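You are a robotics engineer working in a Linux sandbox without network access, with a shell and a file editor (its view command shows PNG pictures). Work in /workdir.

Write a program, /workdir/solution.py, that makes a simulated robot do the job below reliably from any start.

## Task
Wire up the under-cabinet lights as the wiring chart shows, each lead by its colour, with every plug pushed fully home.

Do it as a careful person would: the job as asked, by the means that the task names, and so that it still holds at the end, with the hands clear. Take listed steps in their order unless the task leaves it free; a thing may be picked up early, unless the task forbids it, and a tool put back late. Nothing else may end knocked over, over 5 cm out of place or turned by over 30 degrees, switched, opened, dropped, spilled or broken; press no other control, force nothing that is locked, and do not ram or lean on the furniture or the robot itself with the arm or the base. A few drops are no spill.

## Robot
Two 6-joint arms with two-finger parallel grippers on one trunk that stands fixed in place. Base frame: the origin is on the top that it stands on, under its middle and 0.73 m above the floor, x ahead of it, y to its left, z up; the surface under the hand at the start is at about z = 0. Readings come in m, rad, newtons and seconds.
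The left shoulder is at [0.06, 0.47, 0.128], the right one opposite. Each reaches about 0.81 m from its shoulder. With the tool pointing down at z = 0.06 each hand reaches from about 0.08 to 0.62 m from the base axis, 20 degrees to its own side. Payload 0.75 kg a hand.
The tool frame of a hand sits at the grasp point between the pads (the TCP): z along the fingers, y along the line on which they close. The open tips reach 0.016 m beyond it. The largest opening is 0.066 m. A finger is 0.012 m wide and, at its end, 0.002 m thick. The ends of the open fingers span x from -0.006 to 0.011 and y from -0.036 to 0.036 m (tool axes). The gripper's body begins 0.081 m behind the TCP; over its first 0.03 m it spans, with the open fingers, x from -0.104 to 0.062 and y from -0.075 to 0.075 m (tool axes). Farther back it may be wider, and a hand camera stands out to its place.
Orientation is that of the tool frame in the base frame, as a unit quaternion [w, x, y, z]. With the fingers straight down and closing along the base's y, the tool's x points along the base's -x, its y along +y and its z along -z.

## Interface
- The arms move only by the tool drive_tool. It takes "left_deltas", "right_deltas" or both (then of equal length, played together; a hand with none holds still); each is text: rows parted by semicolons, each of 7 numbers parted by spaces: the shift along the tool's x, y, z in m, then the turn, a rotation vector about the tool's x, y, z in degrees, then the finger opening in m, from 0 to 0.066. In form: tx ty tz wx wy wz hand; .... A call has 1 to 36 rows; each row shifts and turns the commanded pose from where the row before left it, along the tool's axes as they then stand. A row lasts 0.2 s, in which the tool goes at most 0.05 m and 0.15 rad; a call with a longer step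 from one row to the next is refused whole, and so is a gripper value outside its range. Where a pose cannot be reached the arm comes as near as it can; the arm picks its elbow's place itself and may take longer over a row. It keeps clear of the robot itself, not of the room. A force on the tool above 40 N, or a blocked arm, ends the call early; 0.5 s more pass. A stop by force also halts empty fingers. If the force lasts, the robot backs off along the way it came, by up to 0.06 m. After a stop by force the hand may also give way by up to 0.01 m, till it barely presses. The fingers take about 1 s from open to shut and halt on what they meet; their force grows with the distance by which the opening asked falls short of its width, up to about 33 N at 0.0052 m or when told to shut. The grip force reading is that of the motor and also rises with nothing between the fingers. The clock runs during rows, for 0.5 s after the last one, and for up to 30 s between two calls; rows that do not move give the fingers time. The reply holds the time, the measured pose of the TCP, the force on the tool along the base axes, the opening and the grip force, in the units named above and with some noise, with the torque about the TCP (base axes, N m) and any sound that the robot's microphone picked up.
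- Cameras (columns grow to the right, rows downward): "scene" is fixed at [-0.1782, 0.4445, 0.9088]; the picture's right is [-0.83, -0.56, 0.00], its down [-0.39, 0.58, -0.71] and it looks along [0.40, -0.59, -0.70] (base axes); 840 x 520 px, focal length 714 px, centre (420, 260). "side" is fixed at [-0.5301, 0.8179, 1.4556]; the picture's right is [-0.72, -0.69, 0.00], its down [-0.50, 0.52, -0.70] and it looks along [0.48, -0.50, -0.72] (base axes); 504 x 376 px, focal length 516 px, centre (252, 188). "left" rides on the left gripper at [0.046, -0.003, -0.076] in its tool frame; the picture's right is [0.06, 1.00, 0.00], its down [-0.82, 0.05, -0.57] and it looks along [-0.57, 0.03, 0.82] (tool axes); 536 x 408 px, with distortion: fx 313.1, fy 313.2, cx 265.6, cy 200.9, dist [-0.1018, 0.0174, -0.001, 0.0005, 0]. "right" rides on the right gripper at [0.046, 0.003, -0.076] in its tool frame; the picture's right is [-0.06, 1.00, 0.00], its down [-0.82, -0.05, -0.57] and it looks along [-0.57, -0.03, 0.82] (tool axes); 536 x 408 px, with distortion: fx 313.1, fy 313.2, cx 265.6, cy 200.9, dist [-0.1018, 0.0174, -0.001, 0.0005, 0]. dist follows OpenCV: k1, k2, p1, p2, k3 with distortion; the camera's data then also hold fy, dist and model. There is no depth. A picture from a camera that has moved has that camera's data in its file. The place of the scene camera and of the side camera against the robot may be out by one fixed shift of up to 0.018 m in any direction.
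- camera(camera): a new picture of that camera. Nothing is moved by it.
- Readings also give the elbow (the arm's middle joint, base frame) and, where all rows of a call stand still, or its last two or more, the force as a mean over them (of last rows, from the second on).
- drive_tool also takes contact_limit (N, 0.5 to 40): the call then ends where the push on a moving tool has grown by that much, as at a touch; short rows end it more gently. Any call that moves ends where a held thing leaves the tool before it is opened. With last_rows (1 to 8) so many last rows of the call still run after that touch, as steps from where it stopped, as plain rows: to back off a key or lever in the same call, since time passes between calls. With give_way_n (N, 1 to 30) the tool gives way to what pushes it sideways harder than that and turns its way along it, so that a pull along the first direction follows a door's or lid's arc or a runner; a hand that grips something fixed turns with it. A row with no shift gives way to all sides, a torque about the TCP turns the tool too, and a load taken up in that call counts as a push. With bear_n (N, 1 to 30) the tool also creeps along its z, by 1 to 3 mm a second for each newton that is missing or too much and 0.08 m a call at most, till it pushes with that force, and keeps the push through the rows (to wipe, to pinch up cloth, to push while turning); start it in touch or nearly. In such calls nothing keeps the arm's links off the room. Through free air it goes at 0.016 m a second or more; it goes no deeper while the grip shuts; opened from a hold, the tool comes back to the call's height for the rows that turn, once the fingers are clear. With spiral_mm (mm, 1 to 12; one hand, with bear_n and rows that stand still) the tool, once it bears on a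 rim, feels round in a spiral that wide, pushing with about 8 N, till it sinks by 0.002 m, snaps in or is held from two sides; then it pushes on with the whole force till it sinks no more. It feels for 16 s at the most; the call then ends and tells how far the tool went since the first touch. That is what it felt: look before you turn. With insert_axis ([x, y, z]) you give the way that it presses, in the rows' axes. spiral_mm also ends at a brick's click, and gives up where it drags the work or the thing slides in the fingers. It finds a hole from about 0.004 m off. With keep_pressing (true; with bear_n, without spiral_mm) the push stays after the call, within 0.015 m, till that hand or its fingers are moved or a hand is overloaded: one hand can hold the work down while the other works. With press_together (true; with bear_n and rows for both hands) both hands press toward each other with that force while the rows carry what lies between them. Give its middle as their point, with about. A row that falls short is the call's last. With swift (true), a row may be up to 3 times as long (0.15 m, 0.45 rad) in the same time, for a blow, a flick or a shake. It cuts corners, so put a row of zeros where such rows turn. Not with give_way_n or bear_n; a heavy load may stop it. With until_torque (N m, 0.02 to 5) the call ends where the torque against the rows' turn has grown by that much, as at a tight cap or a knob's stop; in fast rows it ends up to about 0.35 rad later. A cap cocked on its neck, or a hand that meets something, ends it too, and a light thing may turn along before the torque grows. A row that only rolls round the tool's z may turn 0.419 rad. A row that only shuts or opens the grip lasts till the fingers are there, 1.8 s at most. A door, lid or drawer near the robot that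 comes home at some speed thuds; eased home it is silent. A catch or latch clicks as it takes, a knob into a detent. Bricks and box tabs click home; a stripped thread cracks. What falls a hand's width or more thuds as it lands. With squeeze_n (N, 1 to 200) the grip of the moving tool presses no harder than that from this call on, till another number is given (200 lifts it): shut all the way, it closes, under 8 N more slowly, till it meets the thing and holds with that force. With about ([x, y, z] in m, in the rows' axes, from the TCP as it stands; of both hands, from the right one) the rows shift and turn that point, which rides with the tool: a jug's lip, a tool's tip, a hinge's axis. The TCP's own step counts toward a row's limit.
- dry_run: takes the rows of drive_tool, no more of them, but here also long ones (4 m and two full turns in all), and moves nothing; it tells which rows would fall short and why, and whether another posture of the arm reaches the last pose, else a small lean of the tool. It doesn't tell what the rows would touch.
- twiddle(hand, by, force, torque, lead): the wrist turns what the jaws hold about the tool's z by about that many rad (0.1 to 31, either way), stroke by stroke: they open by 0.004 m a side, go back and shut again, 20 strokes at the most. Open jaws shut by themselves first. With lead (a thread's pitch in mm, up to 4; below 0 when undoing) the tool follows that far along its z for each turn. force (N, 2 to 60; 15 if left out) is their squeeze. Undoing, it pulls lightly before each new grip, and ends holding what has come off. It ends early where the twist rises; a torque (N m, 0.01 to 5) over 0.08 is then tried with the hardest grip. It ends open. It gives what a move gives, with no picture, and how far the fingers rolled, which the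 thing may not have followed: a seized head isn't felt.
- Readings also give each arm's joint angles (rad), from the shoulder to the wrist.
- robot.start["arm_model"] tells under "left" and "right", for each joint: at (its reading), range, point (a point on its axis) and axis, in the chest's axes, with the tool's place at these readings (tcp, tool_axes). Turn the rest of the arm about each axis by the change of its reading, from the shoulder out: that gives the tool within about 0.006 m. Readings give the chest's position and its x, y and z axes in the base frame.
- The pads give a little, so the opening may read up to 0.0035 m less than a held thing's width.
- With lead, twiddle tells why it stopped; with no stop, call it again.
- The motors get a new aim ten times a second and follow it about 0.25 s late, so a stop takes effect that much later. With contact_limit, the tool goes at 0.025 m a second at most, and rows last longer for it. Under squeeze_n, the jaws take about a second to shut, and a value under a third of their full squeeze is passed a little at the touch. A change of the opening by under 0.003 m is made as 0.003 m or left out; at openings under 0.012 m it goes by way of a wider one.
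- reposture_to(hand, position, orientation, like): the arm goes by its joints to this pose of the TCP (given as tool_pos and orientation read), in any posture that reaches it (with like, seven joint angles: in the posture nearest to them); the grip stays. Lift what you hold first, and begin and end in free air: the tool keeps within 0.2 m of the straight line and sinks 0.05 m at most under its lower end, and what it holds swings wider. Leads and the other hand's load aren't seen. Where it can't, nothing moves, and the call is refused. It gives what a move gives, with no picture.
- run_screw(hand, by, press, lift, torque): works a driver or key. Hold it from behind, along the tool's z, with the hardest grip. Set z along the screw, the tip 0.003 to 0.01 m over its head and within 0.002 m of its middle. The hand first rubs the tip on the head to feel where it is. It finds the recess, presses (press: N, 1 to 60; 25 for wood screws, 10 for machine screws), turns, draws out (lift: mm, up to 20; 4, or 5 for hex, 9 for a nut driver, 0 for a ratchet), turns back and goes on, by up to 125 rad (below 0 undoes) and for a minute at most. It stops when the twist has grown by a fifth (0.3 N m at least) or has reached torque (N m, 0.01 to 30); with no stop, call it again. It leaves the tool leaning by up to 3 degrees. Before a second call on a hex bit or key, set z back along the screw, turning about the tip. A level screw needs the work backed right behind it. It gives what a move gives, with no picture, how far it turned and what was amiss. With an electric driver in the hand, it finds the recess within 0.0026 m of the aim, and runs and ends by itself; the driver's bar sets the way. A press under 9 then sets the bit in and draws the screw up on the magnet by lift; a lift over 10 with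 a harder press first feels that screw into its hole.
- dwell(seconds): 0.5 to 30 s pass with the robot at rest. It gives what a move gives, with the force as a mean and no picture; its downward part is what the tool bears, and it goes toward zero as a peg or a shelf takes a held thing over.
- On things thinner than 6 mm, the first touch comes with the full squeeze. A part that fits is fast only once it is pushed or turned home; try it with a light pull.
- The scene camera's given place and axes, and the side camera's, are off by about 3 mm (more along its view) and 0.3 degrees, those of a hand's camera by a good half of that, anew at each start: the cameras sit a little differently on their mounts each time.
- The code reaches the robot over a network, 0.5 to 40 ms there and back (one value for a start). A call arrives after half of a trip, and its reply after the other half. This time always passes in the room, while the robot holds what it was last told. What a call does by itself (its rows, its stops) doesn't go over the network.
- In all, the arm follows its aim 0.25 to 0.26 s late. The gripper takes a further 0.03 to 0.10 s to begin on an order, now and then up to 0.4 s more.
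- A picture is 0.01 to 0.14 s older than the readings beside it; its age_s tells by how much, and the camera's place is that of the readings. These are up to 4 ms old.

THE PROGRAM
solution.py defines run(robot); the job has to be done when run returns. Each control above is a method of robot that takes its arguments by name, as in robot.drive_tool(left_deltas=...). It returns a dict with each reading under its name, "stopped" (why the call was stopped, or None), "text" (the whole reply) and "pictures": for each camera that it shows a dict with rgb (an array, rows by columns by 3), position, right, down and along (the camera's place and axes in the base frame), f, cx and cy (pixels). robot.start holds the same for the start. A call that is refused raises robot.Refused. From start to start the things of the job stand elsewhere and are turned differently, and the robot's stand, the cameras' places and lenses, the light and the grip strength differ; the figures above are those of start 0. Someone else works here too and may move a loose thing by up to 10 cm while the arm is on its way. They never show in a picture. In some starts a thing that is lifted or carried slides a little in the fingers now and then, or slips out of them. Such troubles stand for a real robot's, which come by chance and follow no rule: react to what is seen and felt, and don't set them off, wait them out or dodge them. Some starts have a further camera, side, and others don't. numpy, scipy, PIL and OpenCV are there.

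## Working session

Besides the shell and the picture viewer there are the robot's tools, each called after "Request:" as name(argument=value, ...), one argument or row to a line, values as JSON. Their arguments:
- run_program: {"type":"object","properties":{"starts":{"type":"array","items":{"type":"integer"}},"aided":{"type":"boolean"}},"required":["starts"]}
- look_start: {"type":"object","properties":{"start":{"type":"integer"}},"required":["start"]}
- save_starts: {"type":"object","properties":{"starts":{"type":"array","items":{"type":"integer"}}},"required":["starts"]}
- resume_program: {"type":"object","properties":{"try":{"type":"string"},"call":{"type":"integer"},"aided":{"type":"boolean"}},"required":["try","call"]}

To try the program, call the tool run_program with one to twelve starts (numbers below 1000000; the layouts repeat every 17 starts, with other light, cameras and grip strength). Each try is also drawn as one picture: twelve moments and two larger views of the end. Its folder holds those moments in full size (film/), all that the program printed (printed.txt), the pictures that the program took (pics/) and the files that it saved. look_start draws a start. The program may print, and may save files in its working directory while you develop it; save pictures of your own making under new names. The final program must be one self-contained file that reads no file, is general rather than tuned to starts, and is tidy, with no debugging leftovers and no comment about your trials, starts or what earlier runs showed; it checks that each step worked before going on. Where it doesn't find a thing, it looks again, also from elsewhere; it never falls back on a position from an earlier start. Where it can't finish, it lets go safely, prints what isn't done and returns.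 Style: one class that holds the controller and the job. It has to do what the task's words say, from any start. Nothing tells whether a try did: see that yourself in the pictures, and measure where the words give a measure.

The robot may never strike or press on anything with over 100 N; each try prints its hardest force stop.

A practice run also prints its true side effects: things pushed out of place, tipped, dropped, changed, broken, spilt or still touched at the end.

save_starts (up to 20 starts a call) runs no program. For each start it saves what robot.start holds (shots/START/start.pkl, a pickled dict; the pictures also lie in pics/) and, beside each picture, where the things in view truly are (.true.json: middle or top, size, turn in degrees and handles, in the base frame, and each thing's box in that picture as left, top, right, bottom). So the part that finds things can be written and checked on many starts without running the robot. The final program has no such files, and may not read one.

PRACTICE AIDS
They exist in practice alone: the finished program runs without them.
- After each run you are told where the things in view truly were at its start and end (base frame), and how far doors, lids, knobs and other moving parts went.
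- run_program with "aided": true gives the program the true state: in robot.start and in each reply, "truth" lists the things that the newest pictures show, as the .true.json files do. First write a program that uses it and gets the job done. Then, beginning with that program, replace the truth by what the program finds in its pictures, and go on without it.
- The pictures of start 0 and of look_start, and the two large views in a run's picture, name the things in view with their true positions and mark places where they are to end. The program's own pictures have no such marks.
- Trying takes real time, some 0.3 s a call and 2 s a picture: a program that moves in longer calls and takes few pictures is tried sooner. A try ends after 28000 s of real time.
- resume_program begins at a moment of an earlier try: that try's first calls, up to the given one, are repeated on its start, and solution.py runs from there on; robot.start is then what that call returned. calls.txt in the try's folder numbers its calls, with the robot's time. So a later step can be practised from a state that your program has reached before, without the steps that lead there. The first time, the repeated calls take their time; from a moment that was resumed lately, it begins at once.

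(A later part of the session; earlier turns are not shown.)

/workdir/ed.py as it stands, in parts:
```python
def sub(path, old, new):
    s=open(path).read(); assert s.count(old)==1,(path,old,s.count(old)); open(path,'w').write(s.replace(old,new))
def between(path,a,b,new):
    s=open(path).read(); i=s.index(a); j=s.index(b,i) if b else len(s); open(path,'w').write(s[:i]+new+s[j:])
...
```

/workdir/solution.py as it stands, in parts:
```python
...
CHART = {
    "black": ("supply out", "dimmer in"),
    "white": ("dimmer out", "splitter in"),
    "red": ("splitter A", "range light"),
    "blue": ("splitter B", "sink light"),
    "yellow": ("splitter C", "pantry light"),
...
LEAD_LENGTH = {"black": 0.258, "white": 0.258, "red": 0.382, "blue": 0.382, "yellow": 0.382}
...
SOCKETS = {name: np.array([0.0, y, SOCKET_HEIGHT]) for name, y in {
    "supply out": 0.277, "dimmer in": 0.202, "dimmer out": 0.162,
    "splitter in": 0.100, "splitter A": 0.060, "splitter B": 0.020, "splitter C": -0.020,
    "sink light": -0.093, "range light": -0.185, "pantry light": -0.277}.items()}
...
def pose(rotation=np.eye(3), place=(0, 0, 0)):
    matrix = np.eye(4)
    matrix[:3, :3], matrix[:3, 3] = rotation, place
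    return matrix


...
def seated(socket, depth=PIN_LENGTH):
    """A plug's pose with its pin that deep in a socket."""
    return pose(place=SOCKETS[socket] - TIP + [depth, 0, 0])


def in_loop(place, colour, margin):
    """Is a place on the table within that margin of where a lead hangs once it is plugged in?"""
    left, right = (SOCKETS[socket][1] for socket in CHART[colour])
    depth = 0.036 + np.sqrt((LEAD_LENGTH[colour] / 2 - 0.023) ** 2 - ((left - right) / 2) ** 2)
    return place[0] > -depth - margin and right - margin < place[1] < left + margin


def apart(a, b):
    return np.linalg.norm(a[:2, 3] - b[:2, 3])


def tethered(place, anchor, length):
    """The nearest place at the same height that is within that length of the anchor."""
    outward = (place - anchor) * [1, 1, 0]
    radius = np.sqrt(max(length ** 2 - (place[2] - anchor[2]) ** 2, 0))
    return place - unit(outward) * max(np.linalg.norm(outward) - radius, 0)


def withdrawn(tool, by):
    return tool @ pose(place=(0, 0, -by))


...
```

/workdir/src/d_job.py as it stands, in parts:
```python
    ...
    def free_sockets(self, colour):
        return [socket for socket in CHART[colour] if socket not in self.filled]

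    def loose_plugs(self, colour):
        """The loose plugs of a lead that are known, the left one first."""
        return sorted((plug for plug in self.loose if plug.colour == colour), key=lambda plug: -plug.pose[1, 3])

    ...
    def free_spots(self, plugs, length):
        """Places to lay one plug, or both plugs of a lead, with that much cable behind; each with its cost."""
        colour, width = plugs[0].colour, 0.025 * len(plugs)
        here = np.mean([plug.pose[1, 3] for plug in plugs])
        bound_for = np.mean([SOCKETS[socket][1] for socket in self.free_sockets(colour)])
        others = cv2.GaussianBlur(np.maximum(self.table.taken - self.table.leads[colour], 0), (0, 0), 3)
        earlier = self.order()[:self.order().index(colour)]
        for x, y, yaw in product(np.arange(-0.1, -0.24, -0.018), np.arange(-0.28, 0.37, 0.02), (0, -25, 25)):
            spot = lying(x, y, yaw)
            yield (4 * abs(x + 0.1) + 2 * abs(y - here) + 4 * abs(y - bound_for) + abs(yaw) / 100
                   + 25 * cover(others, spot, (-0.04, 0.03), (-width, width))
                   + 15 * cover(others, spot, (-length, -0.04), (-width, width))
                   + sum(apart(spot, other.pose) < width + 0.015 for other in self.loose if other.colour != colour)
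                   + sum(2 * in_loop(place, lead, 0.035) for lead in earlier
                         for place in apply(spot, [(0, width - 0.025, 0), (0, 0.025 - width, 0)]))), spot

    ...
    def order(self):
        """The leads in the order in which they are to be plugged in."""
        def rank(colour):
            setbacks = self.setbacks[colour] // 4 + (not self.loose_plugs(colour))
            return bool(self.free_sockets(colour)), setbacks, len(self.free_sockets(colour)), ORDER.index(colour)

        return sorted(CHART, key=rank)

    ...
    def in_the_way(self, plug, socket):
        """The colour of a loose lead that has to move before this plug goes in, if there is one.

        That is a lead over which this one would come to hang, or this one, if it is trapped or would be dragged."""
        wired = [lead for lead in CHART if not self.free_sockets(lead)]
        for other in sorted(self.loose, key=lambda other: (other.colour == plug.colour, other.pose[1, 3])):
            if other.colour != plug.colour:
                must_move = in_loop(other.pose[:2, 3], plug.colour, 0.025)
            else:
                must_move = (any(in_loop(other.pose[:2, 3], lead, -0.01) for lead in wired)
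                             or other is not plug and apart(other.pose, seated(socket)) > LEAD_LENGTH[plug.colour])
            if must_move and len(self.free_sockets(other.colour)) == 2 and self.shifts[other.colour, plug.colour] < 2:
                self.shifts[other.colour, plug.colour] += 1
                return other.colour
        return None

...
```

```bash
cd /workdir && python3 - <<'E'
import glob,re
for f in sorted(glob.glob('runs/*/log.txt')):
    n=int(f.split('/')[1][:3])
    if n not in (17,18,20,22,23,28): continue
    out=[]; pend=None
    for l in open(f):
        m=re.search(r'CHOOSE white \((\S+)\) (\w+)',l)
        if m: out.append('C%s(%s)'%(m[2][0],m[1])); pend=1
        m=re.search(r'DRAW white \((\S+)\).* ideal (\d+) .*-> \[(\S+) (\S+)',l)
        if m: out.append('D%s>%d,%d'%('' if m[2]=='129' else '1',float(m[3]),float(m[4])))
        m=re.search(r'PLAN white .* crowd (\S+)',l)
        if m and pend: 
            if float(m[1])>.25: out[-1]+='!'+m[1]
            pend=None
        if 'TROUBLE' in l and 'white' in l: out.append('T')
        if 'FAULT' in l and out and ('drop' in l or 'move white' in l): out.append('f')
    print(f.split('/')[1].replace('start',''),' '.join(out)[:170])
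E
```

```text
017_154 D>-223,340 Cs(-106,314,6) Cd(-90,285,78)
017_155 Cs(-193,213,-12) Cd(-113,284,63)
017_156 D>-223,336 D>-223,336 Cs(-116,288,-9) D1>-165,160 Cs(-109,159,3) Cd(-128,274,78)!0.4
017_159 D>-295,243 Cs(-182,200,-3) Cd(-136,259,75)!1.3 T Cd(-139,256,87)!1.4
017_160 D>-223,136 Cd(-97,166,0) Cs(-85,72,-45)
017_162 D>-223,340 Cs(-109,314,6) Cs(-109,314,6) Cs(-97,316,3) Cd(-118,280,90)!0.5
017_165 D>-223,340 Cs(-107,315,6) Cd(-90,238,60)
017_169 D>-223,136 Cd(-99,170,3) Cs(-81,72,-42)
017_202 D>-295,263 Cs(-184,222,0) Cd(-134,263,75)!1.9 D1>-147,160 Cd(-95,170,27)
017_219 D>-295,223 Cs(-183,178,-3) Cd(-135,257,72)!1.1
017_236 D>-295,263 Cs(-185,220,0) Cd(-134,259,72)!1.4 T Cd(-139,256,87)!2.4
017_253 D>-259,143 Cd(-135,163,-3) Cs(-117,65,-63)
018_170 D>-259,123 Cs(-136,95,3) Cd(-125,172,39)
018_172 Cs(-194,213,-12) Cd(-115,281,69)
018_173 D>-223,116 Cd(-106,146,-3) Cs(-79,74,-42)
018_174 D>-295,223 Cs(-165,196,3) Cd(-138,253,75)!1.4 T Cd(-140,249,87)!1.7
018_175 D>-223,340 Cs(-100,332,15) D>-223,340 Cs(-97,335,15) D>-223,340 Cs(-99,332,15) Cd(-126,274,66)!1.2 T Cd(-137,253,84)!1.5
018_178 D>-285,168 Cd(-168,152,-30) Cs(-156,65,-81)
018_179 D>-313,140 Cs(-188,116,0) Cd(-160,216,90)!0.4
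018_180 D>-223,340 Cs(-101,327,12) D>-223,340 Cs(-99,326,12) D>-223,340 Cs(-101,327,12) Cd(-126,274,69)!1.1 T Cd(-137,245,87)!1.4
018_181 Cs(-205,231,-24) Cd(-98,236,66)
018_183 D>-223,340 Cs(-98,329,12) D>-223,340 Cs(-100,329,12) D>-223,340 Cs(-99,330,12) Cd(-123,275,66)!1.1 T Cd(-130,269,87)
018_184 D>-295,243 D>-313,180 Cs(-179,180,12) Cd(-153,244,93)!1.0
018_270 D>-223,143 D>-223,143 Cs(-98,113,3) Cd(-89,194,48)
020_1009 D>-295,223 Cs(-166,205,12) Cd(-137,254,75)!1.3
020_1013 D>-295,243 D>-310,205 Cs(-196,174,9) Cd(-137,247,75)!1.1
022_1013 D>-223,340 f Cs(-102,327,12) D>-223,340 Cs(-101,327,12) D>-223,340 Cs(-101,328,15) Cd(-124,274,63)!1.3 T Cd(-135,252,81)!1.5
022_306 D>-259,123 Cs(-133,95,3) f Cs(-94,101,21) Cd(-128,179,54)
022_319 D>-223,340 Cs(-98,329,12) D>-223,340 Cs(-97,333,15) D>-223,340 Cs(-96,332,15) Cd(-124,275,69)!1.3 f Cd(-97,238,63)
022_320 D>-295,243 f Cs(-165,221,9) Cd(-136,255,75)!1.7 D1>-155,160 Cd(-91,157,12)
022_321 D>-295,243 Cs(-170,216,6) Cd(-138,249,78)!1.2 T Cd(-138,245,84)!1.5 Cd(-72,183,30) D1>-147,160 Cd(-89,133,-27)
022_327 D>-295,223 Cs(-166,196,3) Cd(-139,248,78)!1.3 T Cd(-140,247,84)!1.2 T Cd(-140,247,87)!1.5 D1>-147,160 Cd(-95,165,21)
022_330 D>-223,143 D>-223,143 Cs(-99,113,3) f Cs(-94,124,15) Cd(-85,194,45)
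022_333 D>-295,243 D>-329,177 Cs(-201,176,9) Cd(-159,239,96)!0.4 f Cd(-124,229,78)!1.2
023_306 D>-259,123 f Cs(-134,95,3) Cd(-131,175,45)
023_339 D>-209,195 D>-209,195 Cd(-92,179,-21) Cs(-76,77,-39)
023_342 Cs(-194,214,-9) Cd(-114,278,72)
023_345 D>-223,340 Cs(-101,325,12) D>-223,340 Cs(-99,325,15) D>-223,340 Cs(-99,325,15) Cd(-123,276,66)!1.3 T Cd(-137,251,84)!1.3
023_348 D>-285,168 Cd(-162,155,-24) f Cs(-182,93,-30) Cd(-80,190,45)
023_350 D>-295,263 f Cs(-172,236,9) D>-223,143 Cs(-96,113,0) Cd(-92,195,51)
023_351 Cs(-205,231,-24) f D>-263,215 T Cs(-164,135,-24) Cd(-128,208,15)
023_355 D>-295,243 D>-295,136 Cs(-172,106,-3) Cd(-135,204,75)
028_333 D>-295,243 D>-310,185 Cs(-197,151,9) f Cs(-198,139,-3) Cd(-146,235,87)!4.8 D1>-155,160 Cd(-97,156,18)
028_345 D>-223,340 f Cs(-99,326,12) D>-223,120 Cs(-96,107,9) Cd(-68,180,33)!0.4
028_360 D>-223,116 f Cs(-98,83,-3) f Cd(-104,151,3) Cs(-83,74,-42)
028_363 D>-295,223 Cs(-171,199,6) f Cs(-149,200,18) Cd(-138,247,75)!0.6 T Cd(-91,186,48)!2.5 T Cd(-91,186,48)!3.3 D1>-165,120 Cd(-99,131,9)
028_366 D>-313,140 Cs(-187,116,0) Cd(-159,213,90)
028_369 D>-223,340 f f Cs(-99,325,12) D>-223,340 Cs(-99,330,15) D>-223,340 Cs(-101,331,15) Cd(-124,275,69)!1.1 T Cd(-132,268,90)!0.5
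028_372 D>-295,283 f Cs(-171,262,9) D>-295,203 Cs(-171,176,6) Cd(-136,245,81)!3.0 D1>-155,160 Cd(-116,175,48)
028_375 D>-295,140 Cs(-169,117,3) f Cd(-183,182,15) Cs(-100,70,-54)
```

```bash
cd /workdir && python3 - <<'E'
from ed import *
sub(A,'''def withdrawn(tool, by):''','''def fouls(place, colour, lead):
    """Would a loose plug be dragged against a neighbouring lead's loop when its twin is plugged in?"""
    (left, right), (other_left, other_right) = ([SOCKETS[socket][1] for socket in CHART[each]]
                                                for each in (colour, lead))
    if other_right < left and right < other_left:
        return False
    twin = seated(CHART[colour][1 if other_right > left else 0])[:3, 3]
    return in_loop(tethered(place, twin, 0.65 * LEAD_LENGTH[colour]), lead, 0.02)


def withdrawn(tool, by):''')
sub(D,'''    def loose_plugs(self, colour):''','''    def wired(self):
        return [lead for lead in CHART if not self.free_sockets(lead)]

    def loose_plugs(self, colour):''')
sub(D,'''        earlier = self.order()[:self.order().index(colour)]
''','''        earlier, wired = self.order()[:self.order().index(colour)], self.wired()
''')
sub(D,'''                   + sum(2 * in_loop(place, lead, 0.035) for lead in earlier
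                         for place in''','''                   + sum(2 * (in_loop(place, lead, 0.035) or lead in wired and fouls(place, colour, lead))
                         for lead in earlier
                         for place in''')
between(D,'''        wired = [lead for lead in CHART if not self.free_sockets(lead)]
        for other''','''            if must_move and''','''        for other in sorted(self.loose, key=lambda other: (other.colour == plug.colour, other.pose[1, 3])):
            place = other.pose[:3, 3]
            if other.colour != plug.colour:
                must_move = in_loop(place, plug.colour, 0.025)
            else:
                dragged = (apart(other.pose, seated(socket)) > LEAD_LENGTH[plug.colour]
                           or any(fouls(place, plug.colour, lead) for lead in self.wired()))
                must_move = any(in_loop(place, lead, -0.01) for lead in self.wired()) or other is not plug and dragged
''')
E
grep -n "def in_the_way" -A20 src/d_job.py; grep -n "def free_spots" -A19 src/d_job.py; python3 build.py; awk 'length>120{print FILENAME": "FNR": "length}' solution.py; python3 - <<'E'
from lib import *
for c,l in (('white','black'),('white','red'),('black','red'),('blue','red')):
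    print(c,l)
    for x in np.arange(-0.06,-0.26,-0.03): print('%.2f'%x,''.join('#' if fouls(np.array([x,y,0.006]),c,l) else '.' for y in np.arange(0.4,-0.1,-0.01)))
E
python3 build.py dev/full.py
```

```text
208:    def in_the_way(self, plug, socket):
209-        """The colour of a loose lead that has to move before this plug goes in, if there is one.
210-
211-        That is a lead over which this one would come to hang, or this one, if it is trapped or would be dragged."""
212-        for other in sorted(self.loose, key=lambda other: (other.colour == plug.colour, other.pose[1, 3])):
213-            place = other.pose[:3, 3]
214-            if other.colour != plug.colour:
215-                must_move = in_loop(place, plug.colour, 0.025)
216-            else:
217-                dragged = (apart(other.pose, seated(socket)) > LEAD_LENGTH[plug.colour]
218-                           or any(fouls(place, plug.colour, lead) for lead in self.wired()))
219-                must_move = any(in_loop(place, lead, -0.01) for lead in self.wired()) or other is not plug and dragged
220-            if must_move and len(self.free_sockets(other.colour)) == 2 and self.shifts[other.colour, plug.colour] < 2:
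221-                self.shifts[other.colour, plug.colour] += 1
222-                return other.colour
223-        return None
224-
225-    # ------------------------------------------------------------ handling a lead
226-
227-    def feel_down(self, arm, tool, lowest):
228-        """Lower the hand toward a pose on the table, till it touches or is only that high over the pose."""
109:    def free_spots(self, plugs, length):
110-        """Places to lay one plug, or both plugs of a lead, with that much cable behind; each with its cost."""
111-        colour, width = plugs[0].colour, 0.025 * len(plugs)
112-        here = np.mean([plug.pose[1, 3] for plug in plugs])
113-        bound_for = np.mean([SOCKETS[socket][1] for socket in self.free_sockets(colour)])
114-        others = cv2.GaussianBlur(np.maximum(self.table.taken - self.table.leads[colour], 0), (0, 0), 3)
115-        earlier, wired = self.order()[:self.order().index(colour)], self.wired()
116-        for x, y, yaw in product(np.arange(-0.1, -0.24, -0.018), np.arange(-0.28, 0.37, 0.02), (0, -25, 25)):
117-            spot = lying(x, y, yaw)
118-            yield (4 * abs(x + 0.1) + 2 * abs(y - here) + 4 * abs(y - bound_for) + abs(yaw) / 100
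119-                   + 25 * cover(others, spot, (-0.04, 0.03), (-width, width))
120-                   + 15 * cover(others, spot, (-length, -0.04), (-width, width))
121-                   + sum(apart(spot, other.pose) < width + 0.015 for other in self.loose if other.colour != colour)
122-                   + sum(2 * (in_loop(place, lead, 0.035) or lead in wired and fouls(place, colour, lead))
123-                         for lead in earlier
124-                         for place in apply(spot, [(0, width - 0.025, 0), (0, 0.025 - width, 0)]))), spot
125-
126-    def cable_grips(self, plug, cable, ideal):
127-        """The best places to pinch a plug's cable, about that far along it."""
128-        others = np.maximum(self.table.taken - self.table.leads[plug.colour], 0)
white black
-0.06 ######################............................
-0.09 ######################............................
-0.12 ######################............................
-0.15 ######################............................
-0.18 ####################..............................
-0.21 ##################................................
-0.24 #################.................................
white red
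-0.06 ................................##################
-0.09 ................................##################
-0.12 ................................##################
-0.15 ................................##################
-0.18 ..................................################
-0.21 ...................................###############
-0.24 .....................................#############
black red
-0.06 ..................................................
-0.09 ..................................................
-0.12 ..................................................
-0.15 ..................................................
-0.18 ..................................................
-0.21 ..................................................
-0.24 ..................................................
blue red
-0.06 ..................................................
-0.09 ..................................................
-0.12 ..................................................
-0.15 ..................................................
-0.18 ..................................................
-0.21 ..................................................
-0.24 ..................................................
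```

Request:
run_program(
  starts=[392,393,394,395,396,397,400,401,402,404,405,406],
  aided=true,
)

```text
start 392: the program ran to its end; ended at 1021 s after 732 calls; force stops 0; side effects: none; picture: runs/029_start392/film.png
truly, at the start (base frame, m): black lead middle [0.25, -0.155, 0.003]; black plug middle [0.298, -0.09, 0.006], turned -55.0 degrees; black plug middle [0.328, -0.133, 0.006], turned -55.0 degrees; white lead middle [0.301, 0.067, 0.003]; white plug middle [0.381, 0.06, 0.006], turned -114.0 degrees; white plug middle [0.36, 0.012, 0.006], turned -114.0 degrees; red lead middle [0.285, -0.456, 0.002]; red plug middle [0.389, -0.412, 0.006], turned -80.0 degrees; red plug middle [0.398, -0.463, 0.006], turned -80.0 degrees; blue lead middle [0.309, -0.111, 0.005]; blue plug middle [0.418, -0.083, 0.006], turned -93.0 degrees; blue plug middle [0.415, -0.135, 0.006], turned -93.0 degrees; yellow lead middle [0.215, -0.306, 0.002]; yellow plug middle [0.326, -0.325, 0.006], turned -113.0 degrees; yellow plug middle [0.305, -0.373, 0.006], turned -113.0 degrees; hot water header middle [0.409, 0.527, 0.026], turned -90.0 degrees
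truly, at the end (base frame, m): black lead middle [0.367, 0.006, 0.014]; black plug middle [0.441, 0.045, 0.026], turned -90.0 degrees; black plug middle [0.441, -0.03, 0.026], turned -90.0 degrees; white lead middle [0.365, -0.102, 0.018]; white plug middle [0.441, -0.07, 0.026], turned -90.0 degrees; white plug middle [0.441, -0.132, 0.026], turned -90.0 degrees; red lead middle [0.352, -0.295, 0.011]; red plug middle [0.441, -0.172, 0.026], turned -89.0 degrees; red plug middle [0.441, -0.417, 0.026], turned -90.0 degrees; blue lead middle [0.335, -0.272, 0.013]; blue plug middle [0.441, -0.212, 0.026], turned -90.0 degrees; blue plug middle [0.441, -0.325, 0.026], turned -90.0 degrees; yellow lead middle [0.355, -0.38, 0.013]; yellow plug middle [0.441, -0.252, 0.026], turned -90.0 degrees; yellow plug middle [0.441, -0.509, 0.026], turned -90.0 degrees; blue handled valve middle [0.314, 0.3, 0.03], turned -102.0 degrees

start 393: the program ran to its end; ended at 900 s after 689 calls; force stops 0; side effects: none; picture: runs/029_start393/film.png
truly, at the start (base frame, m): black lead middle [0.307, -0.127, 0.003]; black plug middle [0.381, -0.095, 0.006], turned -85.0 degrees; black plug middle [0.385, -0.147, 0.006], turned -85.0 degrees; white lead middle [0.19, 0.023, 0.003]; white plug middle [0.271, 0.032, 0.006], turned -102.0 degrees; white plug middle [0.26, -0.019, 0.006], turned -102.0 degrees; red lead middle [0.271, -0.542, 0.002]; red plug middle [0.367, -0.482, 0.006], turned -72.0 degrees; red plug middle [0.384, -0.531, 0.006], turned -72.0 degrees; blue lead middle [0.257, -0.19, 0.002]; blue plug middle [0.365, -0.221, 0.006], turned -120.0 degrees; blue plug middle [0.339, -0.266, 0.006], turned -120.0 degrees; yellow lead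 middle [0.317, -0.249, 0.003]; yellow plug middle [0.43, -0.25, 0.006], turned -104.0 degrees; yellow plug middle [0.417, -0.3, 0.006], turned -104.0 degrees; hot water header middle [0.409, 0.527, 0.026], turned -90.0 degrees
truly, at the end (base frame, m): black lead middle [0.366, 0.008, 0.015]; black plug middle [0.441, 0.045, 0.026], turned -90.0 degrees; black plug middle [0.441, -0.03, 0.026], turned -90.0 degrees; white lead middle [0.365, -0.101, 0.019]; white plug middle [0.441, -0.07, 0.026], turned -90.0 degrees; white plug middle [0.441, -0.132, 0.027], turned -90.0 degrees; red lead middle [0.352, -0.294, 0.012]; red plug middle [0.441, -0.172, 0.026], turned -90.0 degrees; red plug middle [0.441, -0.417, 0.026], turned -90.0 degrees; blue lead middle [0.334, -0.268, 0.013]; blue plug middle [0.441, -0.212, 0.026], turned -90.0 degrees; blue plug middle [0.441, -0.325, 0.026], turned -90.0 degrees; yellow lead middle [0.356, -0.38, 0.013]; yellow plug middle [0.441, -0.252, 0.026], turned -90.0 degrees; yellow plug middle [0.441, -0.509, 0.026], turned -90.0 degrees; blue handled valve middle [0.389, 0.298, 0.03], turned -86.0 degrees

start 394: the program ran to its end; ended at 1013 s after 774 calls; force stops 0; side effects: none; picture: runs/029_start394/film.png
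truly, at the start (base frame, m): black lead middle [0.325, 0.018, 0.003]; black plug middle [0.401, 0.045, 0.006], turned -89.0 degrees; black plug middle [0.402, -0.007, 0.006], turned -89.0 degrees; white lead middle [0.347, 0.132, 0.003]; white plug middle [0.427, 0.145, 0.006], turned -99.0 degrees; white plug middle [0.418, 0.094, 0.006], turned -99.0 degrees; red lead middle [0.294, -0.458, 0.002]; red plug middle [0.405, -0.438, 0.006], turned -93.0 degrees; red plug middle [0.403, -0.49, 0.006], turned -93.0 degrees; blue lead middle [0.279, -0.25, 0.002]; blue plug middle [0.355, -0.167, 0.006], turned -56.0 degrees; blue plug middle [0.384, -0.21, 0.006], turned -56.0 degrees; yellow lead middle [0.287, -0.351, 0.002]; yellow plug middle [0.371, -0.276, 0.006], turned -62.0 degrees; yellow plug middle [0.396, -0.321, 0.006], turned -62.0 degrees; copper hammer arrester middle [0.465, 0.349, 0.05], turned -90.0 degrees
truly, at the end (base frame, m): black lead middle [0.366, 0.057, 0.016]; black plug middle [0.441, 0.095, 0.026], turned -90.0 degrees; black plug middle [0.441, 0.02, 0.026], turned -90.0 degrees; white lead middle [0.365, -0.051, 0.019]; white plug middle [0.441, -0.02, 0.026], turned -90.0 degrees; white plug middle [0.441, -0.082, 0.026], turned -90.0 degrees; red lead middle [0.352, -0.244, 0.011]; red plug middle [0.441, -0.122, 0.026], turned -90.0 degrees; red plug middle [0.441, -0.367, 0.026], turned -90.0 degrees; blue lead middle [0.334, -0.22, 0.012]; blue plug middle [0.441, -0.162, 0.026], turned -90.0 degrees; blue plug middle [0.441, -0.275, 0.026], turned -90.0 degrees; yellow lead middle [0.355, -0.331, 0.013]; yellow plug middle [0.441, -0.202, 0.026], turned -90.0 degrees; yellow plug middle [0.441, -0.459, 0.026], turned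 -91.0 degrees; blue handled valve middle [0.314, 0.35, 0.03], turned -102.0 degrees

start 395: the program ran to its end; ended at 1021 s after 789 calls; force stops 0; side effects: none; picture: runs/029_start395/film.png
truly, at the start (base frame, m): black lead middle [0.316, -0.098, 0.003]; black plug middle [0.392, -0.069, 0.006], turned -88.0 degrees; black plug middle [0.394, -0.121, 0.006], turned -88.0 degrees; white lead middle [0.345, -0.009, 0.003]; white plug middle [0.423, 0.013, 0.006], turned -93.0 degrees; white plug middle [0.421, -0.039, 0.006], turned -93.0 degrees; red lead middle [0.319, -0.572, 0.002]; red plug middle [0.394, -0.488, 0.006], turned -55.0 degrees; red plug middle [0.424, -0.53, 0.006], turned -55.0 degrees; blue lead middle [0.257, -0.232, 0.002]; blue plug middle [0.364, -0.214, 0.006], turned -86.0 degrees; blue plug middle [0.367, -0.266, 0.006], turned -86.0 degrees; yellow lead middle [0.195, -0.322, 0.002]; yellow plug middle [0.296, -0.273, 0.006], turned -77.0 degrees; yellow plug middle [0.307, -0.324, 0.006], turned -77.0 degrees; hot water header middle [0.409, 0.527, 0.026], turned -90.0 degrees
truly, at the end (base frame, m): black lead middle [0.366, 0.008, 0.017]; black plug middle [0.441, 0.045, 0.026], turned -90.0 degrees; black plug middle [0.441, -0.03, 0.026], turned -91.0 degrees; white lead middle [0.365, -0.101, 0.016]; white plug middle [0.441, -0.07, 0.026], turned -90.0 degrees; white plug middle [0.441, -0.132, 0.026], turned -90.0 degrees; red lead middle [0.352, -0.294, 0.011]; red plug middle [0.441, -0.172, 0.026], turned -89.0 degrees; red plug middle [0.441, -0.417, 0.026], turned -90.0 degrees; blue lead middle [0.335, -0.26, 0.013]; blue plug middle [0.441, -0.212, 0.026], turned -90.0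 degrees; blue plug middle [0.441, -0.325, 0.026], turned -90.0 degrees; yellow lead middle [0.355, -0.379, 0.013]; yellow plug middle [0.441, -0.252, 0.026], turned -89.0 degrees; yellow plug middle [0.441, -0.509, 0.026], turned -91.0 degrees; blue handled valve middle [0.314, 0.3, 0.03], turned -102.0 degrees

start 396: the program ran to its end; ended at 4117 s after 3125 calls; force stops 0; side effects: none; picture: runs/029_start396/film.png
truly, at the start (base frame, m): black lead middle [0.274, -0.059, 0.003]; black plug middle [0.349, -0.088, 0.006], turned -130.0 degrees; black plug middle [0.316, -0.128, 0.006], turned -130.0 degrees; white lead middle [0.303, 0.092, 0.003]; white plug middle [0.381, 0.115, 0.006], turned -92.0 degrees; white plug middle [0.379, 0.063, 0.006], turned -92.0 degrees; red lead middle [0.278, -0.453, 0.002]; red plug middle [0.386, -0.42, 0.006], turned -86.0 degrees; red plug middle [0.389, -0.472, 0.006], turned -86.0 degrees; blue lead middle [0.269, -0.163, 0.002]; blue plug middle [0.379, -0.186, 0.006], turned -115.0 degrees; blue plug middle [0.357, -0.233, 0.006], turned -115.0 degrees; yellow lead middle [0.301, -0.321, 0.002]; yellow plug middle [0.406, -0.279, 0.006], turned -81.0 degrees; yellow plug middle [0.413, -0.33, 0.006], turned -81.0 degrees; hot water header middle [0.409, 0.527, 0.026], turned -90.0 degrees
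truly, at the end (base frame, m): black lead middle [0.427, -0.028, 0.029]; black plug middle [0.441, 0.044, 0.026], turned -87.0 degrees; black plug middle [0.441, -0.031, 0.026], turned -87.0 degrees; white lead middle [0.365, -0.102, 0.014]; white plug middle [0.439, -0.07, 0.025], turned -91.0 degrees; white plug middle [0.441, -0.132, 0.026], turned -90.0 degrees; red lead middle [0.352, -0.294, 0.011]; red plug middle [0.441, -0.172, 0.026], turned -89.0 degrees; red plug middle [0.441, -0.417, 0.026], turned -90.0 degrees; blue lead middle [0.334, -0.271, 0.012]; blue plug middle [0.441, -0.212, 0.026], turned -90.0 degrees; blue plug middle [0.441, -0.325, 0.026], turned -90.0 degrees; yellow lead middle [0.355, -0.38, 0.012]; yellow plug middle [0.441, -0.252, 0.026], turned -89.0 degrees; yellow plug middle [0.441, -0.509, 0.026], turned -90.0 degrees; blue handled valve middle [0.389, 0.298, 0.03], turned -86.0 degrees
Not done: the white lead is not fully home in 'dimmer out'.

start 397: the program ran to its end; ended at 1037 s after 773 calls; force stops 0; side effects: none; picture: runs/029_start397/film.png
truly, at the start (base frame, m): black lead middle [0.312, -0.049, 0.003]; black plug middle [0.392, -0.035, 0.006], turned -98.0 degrees; black plug middle [0.384, -0.086, 0.006], turned -98.0 degrees; white lead middle [0.299, 0.047, 0.003]; white plug middle [0.364, 0.095, 0.006], turned -73.0 degrees; white plug middle [0.38, 0.045, 0.006], turned -73.0 degrees; red lead middle [0.218, -0.34, 0.003]; red plug middle [0.328, -0.37, 0.006], turned -117.0 degrees; red plug middle [0.3, -0.415, 0.006], turned -117.0 degrees; blue lead middle [0.273, -0.12, 0.002]; blue plug middle [0.384, -0.136, 0.006], turned -112.0 degrees; blue plug middle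 [0.365, -0.185, 0.006], turned -112.0 degrees; yellow lead middle [0.21, -0.263, 0.003]; yellow plug middle [0.317, -0.225, 0.006], turned -82.0 degrees; yellow plug middle [0.321, -0.276, 0.006], turned -84.0 degrees; copper hammer arrester middle [0.465, 0.349, 0.05], turned -90.0 degrees
truly, at the end (base frame, m): black lead middle [0.366, 0.058, 0.016]; black plug middle [0.441, 0.095, 0.026], turned -90.0 degrees; black plug middle [0.441, 0.02, 0.026], turned -90.0 degrees; white lead middle [0.365, -0.051, 0.018]; white plug middle [0.441, -0.02, 0.026], turned -90.0 degrees; white plug middle [0.441, -0.082, 0.026], turned -90.0 degrees; red lead middle [0.374, -0.245, 0.015]; red plug middle [0.441, -0.122, 0.026], turned 91.0 degrees; red plug middle [0.441, -0.367, 0.026], turned 90.0 degrees; blue lead middle [0.335, -0.225, 0.012]; blue plug middle [0.441, -0.162, 0.026], turned -90.0 degrees; blue plug middle [0.441, -0.275, 0.026], turned -90.0 degrees; yellow lead middle [0.356, -0.33, 0.013]; yellow plug middle [0.441, -0.202, 0.026], turned -90.0 degrees; yellow plug middle [0.441, -0.459, 0.027], turned -90.0 degrees; blue handled valve middle [0.314, 0.35, 0.03], turned -102.0 degrees

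start 400: the program ran to its end; ended at 1014 s after 774 calls; force stops 0; side effects: none; picture: runs/029_start400/film.png
truly, at the start (base frame, m): black lead middle [0.35, -0.084, 0.003]; black plug middle [0.426, -0.058, 0.006], turned -90.0 degrees; black plug middle [0.426, -0.11, 0.006], turned -90.0 degrees; white lead middle [0.281, 0.033, 0.003]; white plug middle [0.353, 0.071, 0.006], turned -81.0 degrees; white plug middle [0.361, 0.019, 0.006], turned -81.0 degrees; red lead middle [0.322, -0.391, 0.002]; red plug middle [0.428, -0.431, 0.006], turned -116.0 degrees; red plug middle [0.398, -0.471, 0.006], turned -126.0 degrees; blue lead middle [0.268, -0.235, 0.002]; blue plug middle [0.337, -0.146, 0.006], turned -51.0 degrees; blue plug middle [0.369, -0.186, 0.006], turned -51.0 degrees; yellow lead middle [0.283, -0.317, 0.003]; yellow plug middle [0.386, -0.282, 0.006], turned -81.0 degrees; yellow plug middle [0.396, -0.315, 0.006], turned -82.0 degrees; hot water header middle [0.409, 0.527, 0.026], turned -90.0 degrees
truly, at the end (base frame, m): black lead middle [0.366, 0.007, 0.016]; black plug middle [0.441, 0.045, 0.025], turned -90.0 degrees; black plug middle [0.441, -0.03, 0.026], turned -90.0 degrees; white lead middle [0.365, -0.101, 0.018]; white plug middle [0.441, -0.07, 0.026], turned -90.0 degrees; white plug middle [0.441, -0.132, 0.026], turned -90.0 degrees; red lead middle [0.352, -0.294, 0.011]; red plug middle [0.441, -0.172, 0.026], turned -90.0 degrees; red plug middle [0.441, -0.417, 0.026], turned -91.0 degrees; blue lead middle [0.334, -0.27, 0.012]; blue plug middle [0.441, -0.212, 0.026], turned -90.0 degrees; blue plug middle [0.441, -0.325, 0.026], turned -90.0 degrees; yellow lead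 middle [0.355, -0.381, 0.012]; yellow plug middle [0.441, -0.252, 0.026], turned -90.0 degrees; yellow plug middle [0.441, -0.509, 0.026], turned -91.0 degrees; blue handled valve middle [0.314, 0.3, 0.03], turned -102.0 degrees

start 401: the program ran to its end; ended at 951 s after 714 calls; force stops 0; side effects: none; picture: runs/029_start401/film.png
truly, at the start (base frame, m): black lead middle [0.24, -0.087, 0.003]; black plug middle [0.319, -0.105, 0.006], turned -122.0 degrees; black plug middle [0.292, -0.149, 0.006], turned -122.0 degrees; white lead middle [0.259, 0.029, 0.003]; white plug middle [0.34, 0.025, 0.006], turned -111.0 degrees; white plug middle [0.321, -0.024, 0.006], turned -111.0 degrees; red lead middle [0.297, -0.57, 0.002]; red plug middle [0.377, -0.491, 0.006], turned -59.0 degrees; red plug middle [0.404, -0.535, 0.006], turned -59.0 degrees; blue lead middle [0.328, -0.156, 0.002]; blue plug middle [0.402, -0.065, 0.006], turned -78.0 degrees; blue plug middle [0.413, -0.116, 0.006], turned -78.0 degrees; yellow lead middle [0.189, -0.324, 0.002]; yellow plug middle [0.297, -0.294, 0.006], turned -88.0 degrees; yellow plug middle [0.299, -0.346, 0.006], turned -88.0 degrees; hot water header middle [0.409, 0.527, 0.026], turned -90.0 degrees
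truly, at the end (base frame, m): black lead middle [0.366, 0.008, 0.017]; black plug middle [0.441, 0.045, 0.026], turned -90.0 degrees; black plug middle [0.441, -0.03, 0.026], turned -90.0 degrees; white lead middle [0.366, -0.102, 0.016]; white plug middle [0.441, -0.07, 0.026], turned -90.0 degrees; white plug middle [0.441, -0.132, 0.026], turned -90.0 degrees; red lead middle [0.352, -0.294, 0.011]; red plug middle [0.441, -0.172, 0.026], turned -89.0 degrees; red plug middle [0.441, -0.417, 0.026], turned -91.0 degrees; blue lead middle [0.342, -0.296, 0.013]; blue plug middle [0.441, -0.212, 0.026], turned -89.0 degrees; blue plug middle [0.441, -0.325, 0.026], turned -90.0 degrees; yellow lead middle [0.355, -0.38, 0.013]; yellow plug middle [0.441, -0.252, 0.026], turned -89.0 degrees; yellow plug middle [0.441, -0.509, 0.026], turned -91.0 degrees; copper hammer arrester middle [0.465, 0.299, 0.05], turned -90.0 degrees

start 402: the program ran to its end; ended at 4003 s after 3039 calls; force stops 0; side effects: none; picture: runs/029_start402/film.png
truly, at the start (base frame, m): black lead middle [0.336, -0.102, 0.003]; black plug middle [0.388, -0.04, 0.006], turned -58.0 degrees; black plug middle [0.415, -0.084, 0.006], turned -58.0 degrees; white lead middle [0.19, 0.055, 0.003]; white plug middle [0.271, 0.046, 0.006], turned -115.0 degrees; white plug middle [0.249, -0.001, 0.006], turned -114.0 degrees; red lead middle [0.308, -0.397, 0.002]; red plug middle [0.416, -0.43, 0.006], turned -120.0 degrees; red plug middle [0.39, -0.475, 0.006], turned -120.0 degrees; blue lead middle [0.274, -0.195, 0.002]; blue plug middle [0.385, -0.209, 0.006], turned -111.0 degrees; blue plug middle [0.367, -0.258, 0.006], turned -111.0 degrees; yellow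 lead middle [0.288, -0.303, 0.002]; yellow plug middle [0.4, -0.313, 0.006], turned -109.0 degrees; yellow plug middle [0.383, -0.363, 0.006], turned -108.0 degrees; hot water header middle [0.409, 0.527, 0.026], turned -90.0 degrees
truly, at the end (base frame, m): black lead middle [0.428, -0.029, 0.025]; black plug middle [0.441, 0.044, 0.026], turned -87.0 degrees; black plug middle [0.441, -0.03, 0.026], turned -89.0 degrees; white lead middle [0.364, -0.103, 0.016]; white plug middle [0.439, -0.07, 0.026], turned -89.0 degrees; white plug middle [0.441, -0.132, 0.026], turned -90.0 degrees; red lead middle [0.352, -0.294, 0.011]; red plug middle [0.441, -0.172, 0.026], turned -90.0 degrees; red plug middle [0.441, -0.417, 0.026], turned -90.0 degrees; blue lead middle [0.334, -0.272, 0.012]; blue plug middle [0.441, -0.212, 0.026], turned -90.0 degrees; blue plug middle [0.441, -0.325, 0.026], turned -90.0 degrees; yellow lead middle [0.355, -0.38, 0.013]; yellow plug middle [0.441, -0.252, 0.026], turned -89.0 degrees; yellow plug middle [0.441, -0.509, 0.026], turned -90.0 degrees; blue handled valve middle [0.314, 0.3, 0.03], turned -102.0 degrees
Not done: the white lead is not fully home in 'dimmer out'.

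start 404: the program ran to its end; ended at 1144 s after 846 calls; force stops 0; side effects: none; picture: runs/029_start404/film.png
truly, at the start (base frame, m): black lead middle [0.238, -0.135, 0.003]; black plug middle [0.316, -0.115, 0.006], turned -94.0 degrees; black plug middle [0.313, -0.167, 0.006], turned -94.0 degrees; white lead middle [0.326, 0.041, 0.003]; white plug middle [0.389, 0.092, 0.006], turned -70.0 degrees; white plug middle [0.407, 0.043, 0.006], turned -70.0 degrees; red lead middle [0.327, -0.572, 0.002]; red plug middle [0.41, -0.496, 0.006], turned -60.0 degrees; red plug middle [0.436, -0.541, 0.006], turned -60.0 degrees; blue lead middle [0.312, -0.207, 0.002]; blue plug middle [0.421, -0.173, 0.006], turned -88.0 degrees; blue plug middle [0.422, -0.225, 0.006], turned -88.0 degrees; yellow lead middle [0.32, -0.323, 0.002]; yellow plug middle [0.431, -0.344, 0.006], turned -114.0 degrees; yellow plug middle [0.41, -0.391, 0.006], turned -114.0 degrees; hot water header middle [0.409, 0.527, 0.026], turned -90.0 degrees
truly, at the end (base frame, m): black lead middle [0.366, 0.008, 0.017]; black plug middle [0.441, 0.045, 0.026], turned -90.0 degrees; black plug middle [0.441, -0.03, 0.026], turned -90.0 degrees; white lead middle [0.365, -0.101, 0.017]; white plug middle [0.441, -0.07, 0.026], turned -90.0 degrees; white plug middle [0.441, -0.132, 0.026], turned -90.0 degrees; red lead middle [0.352, -0.294, 0.011]; red plug middle [0.441, -0.172, 0.026], turned -90.0 degrees; red plug middle [0.441, -0.417, 0.026], turned -90.0 degrees; blue lead middle [0.334, -0.273, 0.013]; blue plug middle [0.441, -0.212, 0.026], turned -91.0 degrees; blue plug middle [0.441, -0.325, 0.026], turned -90.0 degrees; yellow lead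 middle [0.356, -0.38, 0.013]; yellow plug middle [0.441, -0.252, 0.026], turned -90.0 degrees; yellow plug middle [0.441, -0.509, 0.026], turned -90.0 degrees; blue handled valve middle [0.314, 0.3, 0.03], turned -102.0 degrees

start 405: the program ran to its end; ended at 980 s after 766 calls; force stops 0; side effects: none; picture: runs/029_start405/film.png
truly, at the start (base frame, m): black lead middle [0.24, -0.097, 0.003]; black plug middle [0.321, -0.098, 0.006], turned -109.0 degrees; black plug middle [0.304, -0.147, 0.006], turned -109.0 degrees; white lead middle [0.332, -0.052, 0.003]; white plug middle [0.396, -0.002, 0.006], turned -71.0 degrees; white plug middle [0.413, -0.051, 0.006], turned -71.0 degrees; red lead middle [0.292, -0.444, 0.002]; red plug middle [0.404, -0.462, 0.006], turned -114.0 degrees; red plug middle [0.383, -0.509, 0.006], turned -115.0 degrees; blue lead middle [0.306, -0.171, 0.002]; blue plug middle [0.402, -0.107, 0.006], turned -97.0 degrees; blue plug middle [0.396, -0.158, 0.006], turned -97.0 degrees; yellow lead middle [0.289, -0.332, 0.002]; yellow plug middle [0.409, -0.336, 0.006], turned -93.0 degrees; yellow plug middle [0.38, -0.379, 0.006], turned -101.0 degrees; hot water header middle [0.409, 0.527, 0.026], turned -90.0 degrees
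truly, at the end (base frame, m): black lead middle [0.366, 0.008, 0.015]; black plug middle [0.441, 0.045, 0.026], turned -90.0 degrees; black plug middle [0.441, -0.03, 0.026], turned -90.0 degrees; white lead middle [0.366, -0.101, 0.017]; white plug middle [0.441, -0.07, 0.026], turned -90.0 degrees; white plug middle [0.441, -0.132, 0.026], turned -90.0 degrees; red lead middle [0.352, -0.294, 0.011]; red plug middle [0.441, -0.172, 0.026], turned -90.0 degrees; red plug middle [0.441, -0.417, 0.026], turned -91.0 degrees; blue lead middle [0.345, -0.299, 0.012]; blue plug middle [0.441, -0.212, 0.026], turned -90.0 degrees; blue plug middle [0.441, -0.325, 0.026], turned -91.0 degrees; yellow lead middle [0.355, -0.38, 0.012]; yellow plug middle [0.441, -0.252, 0.026], turned -89.0 degrees; yellow plug middle [0.441, -0.509, 0.026], turned -91.0 degrees; blue handled valve middle [0.314, 0.3, 0.03], turned -102.0 degrees

start 406: the program ran to its end; ended at 1391 s after 1036 calls; force stops 0; side effects: none; picture: runs/029_start406/film.png
truly, at the start (base frame, m): black lead middle [0.318, -0.082, 0.003]; black plug middle [0.399, -0.08, 0.006], turned -108.0 degrees; black plug middle [0.384, -0.13, 0.006], turned -107.0 degrees; white lead middle [0.214, -0.01, 0.003]; white plug middle [0.281, 0.035, 0.006], turned -75.0 degrees; white plug middle [0.294, -0.015, 0.006], turned -75.0 degrees; red lead middle [0.321, -0.416, 0.003]; red plug middle [0.429, -0.441, 0.006], turned -119.0 degrees; red plug middle [0.408, -0.491, 0.006], turned -115.0 degrees; blue lead middle [0.325, -0.135, 0.003]; blue plug middle [0.428, -0.179, 0.006], turned -127.0 degrees; blue plug middle [0.397, -0.221, 0.006], turned -127.0 degrees; yellow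 lead middle [0.268, -0.399, 0.005]; yellow plug middle [0.353, -0.323, 0.006], turned -60.0 degrees; yellow plug middle [0.376, -0.373, 0.006], turned -63.0 degrees; hot water header middle [0.409, 0.527, 0.026], turned -90.0 degrees
truly, at the end (base frame, m): black lead middle [0.366, 0.007, 0.016]; black plug middle [0.441, 0.045, 0.026], turned -90.0 degrees; black plug middle [0.441, -0.03, 0.026], turned -90.0 degrees; white lead middle [0.365, -0.101, 0.017]; white plug middle [0.441, -0.07, 0.026], turned -90.0 degrees; white plug middle [0.441, -0.132, 0.026], turned -90.0 degrees; red lead middle [0.352, -0.294, 0.014]; red plug middle [0.441, -0.417, 0.026], turned 89.0 degrees; red plug middle [0.441, -0.172, 0.026], turned 91.0 degrees; blue lead middle [0.334, -0.271, 0.013]; blue plug middle [0.441, -0.212, 0.026], turned -90.0 degrees; blue plug middle [0.441, -0.325, 0.026], turned -90.0 degrees; yellow lead middle [0.356, -0.378, 0.013]; yellow plug middle [0.441, -0.252, 0.026], turned -89.0 degrees; yellow plug middle [0.441, -0.509, 0.026], turned -90.0 degrees; blue handled valve middle [0.314, 0.3, 0.03], turned -102.0 degrees
```

```bash
cd /workdir; ls; wc -l src/*; ls runs | tail -30
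```

```text
build.py
cal1.py
cal2.py
cal3.py
dev
e1.py
e2.py
e3.py
e4.py
ed.py
explib.py
g0.py
k1.py
k2.py
k3.py
kin.py
lag.pkl
lay.pkl
lg.sh
lib.py
m2.py
maps.py
maps2.py
mont.py
near.pkl
ov.py
params.pkl
params2.pkl
pics
poses.pkl
pv.py
rail.py
rg.sh
runs
shots
solution.py
solution_v8_final.py
src
src_v1
src_v10
src_v2
src_v3
src_v4
src_v5
src_v6
src_v7
src_v8
src_v9
start0
t1.py
t10.py
t11.py
t12.py
t13.py
t14.py
t15.py
t16.py
t17.py
t18.py
t19.py
t2.py
t20.py
t21.py
t22.py
t23.py
t24.py
t25.py
t26.py
t27.py
t28.py
t29.py
t3.py
t30.py
t31.py
t32.py
t33.py
t34.py
t35.py
t36.py
t37.py
t38.py
t39.py
t4.py
t40.py
t41.py
t42.py
t43.py
t44.py
t45.py
t46.py
t47.py
t48.py
t49.py
t5.py
t50.py
t51.py
t52.py
t53.py
t54.py
t55.py
t56.py
t57.py
t58.py
t59.py
t6.py
t60.py
t61.py
t7.py
t8.py
t9.py
v
vis.py
vw.py
z.py
  287 src/a_geom.py
  337 src/b_vision.py
  187 src/b_wtable.py
  368 src/c_control.py
  585 src/d_job.py
    4 src/z_run.py
 1768 total
023_start342
023_start345
023_start348
023_start350
023_start351
023_start355
024_start345
025_start345
026_start345
027_start345
028_start333
028_start345
028_start360
028_start363
028_start366
028_start369
028_start372
028_start375
029_start392
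029_start393
029_start394
029_start395
029_start396
029_start397
029_start400
029_start401
029_start402
029_start404
029_start405
029_start406
```

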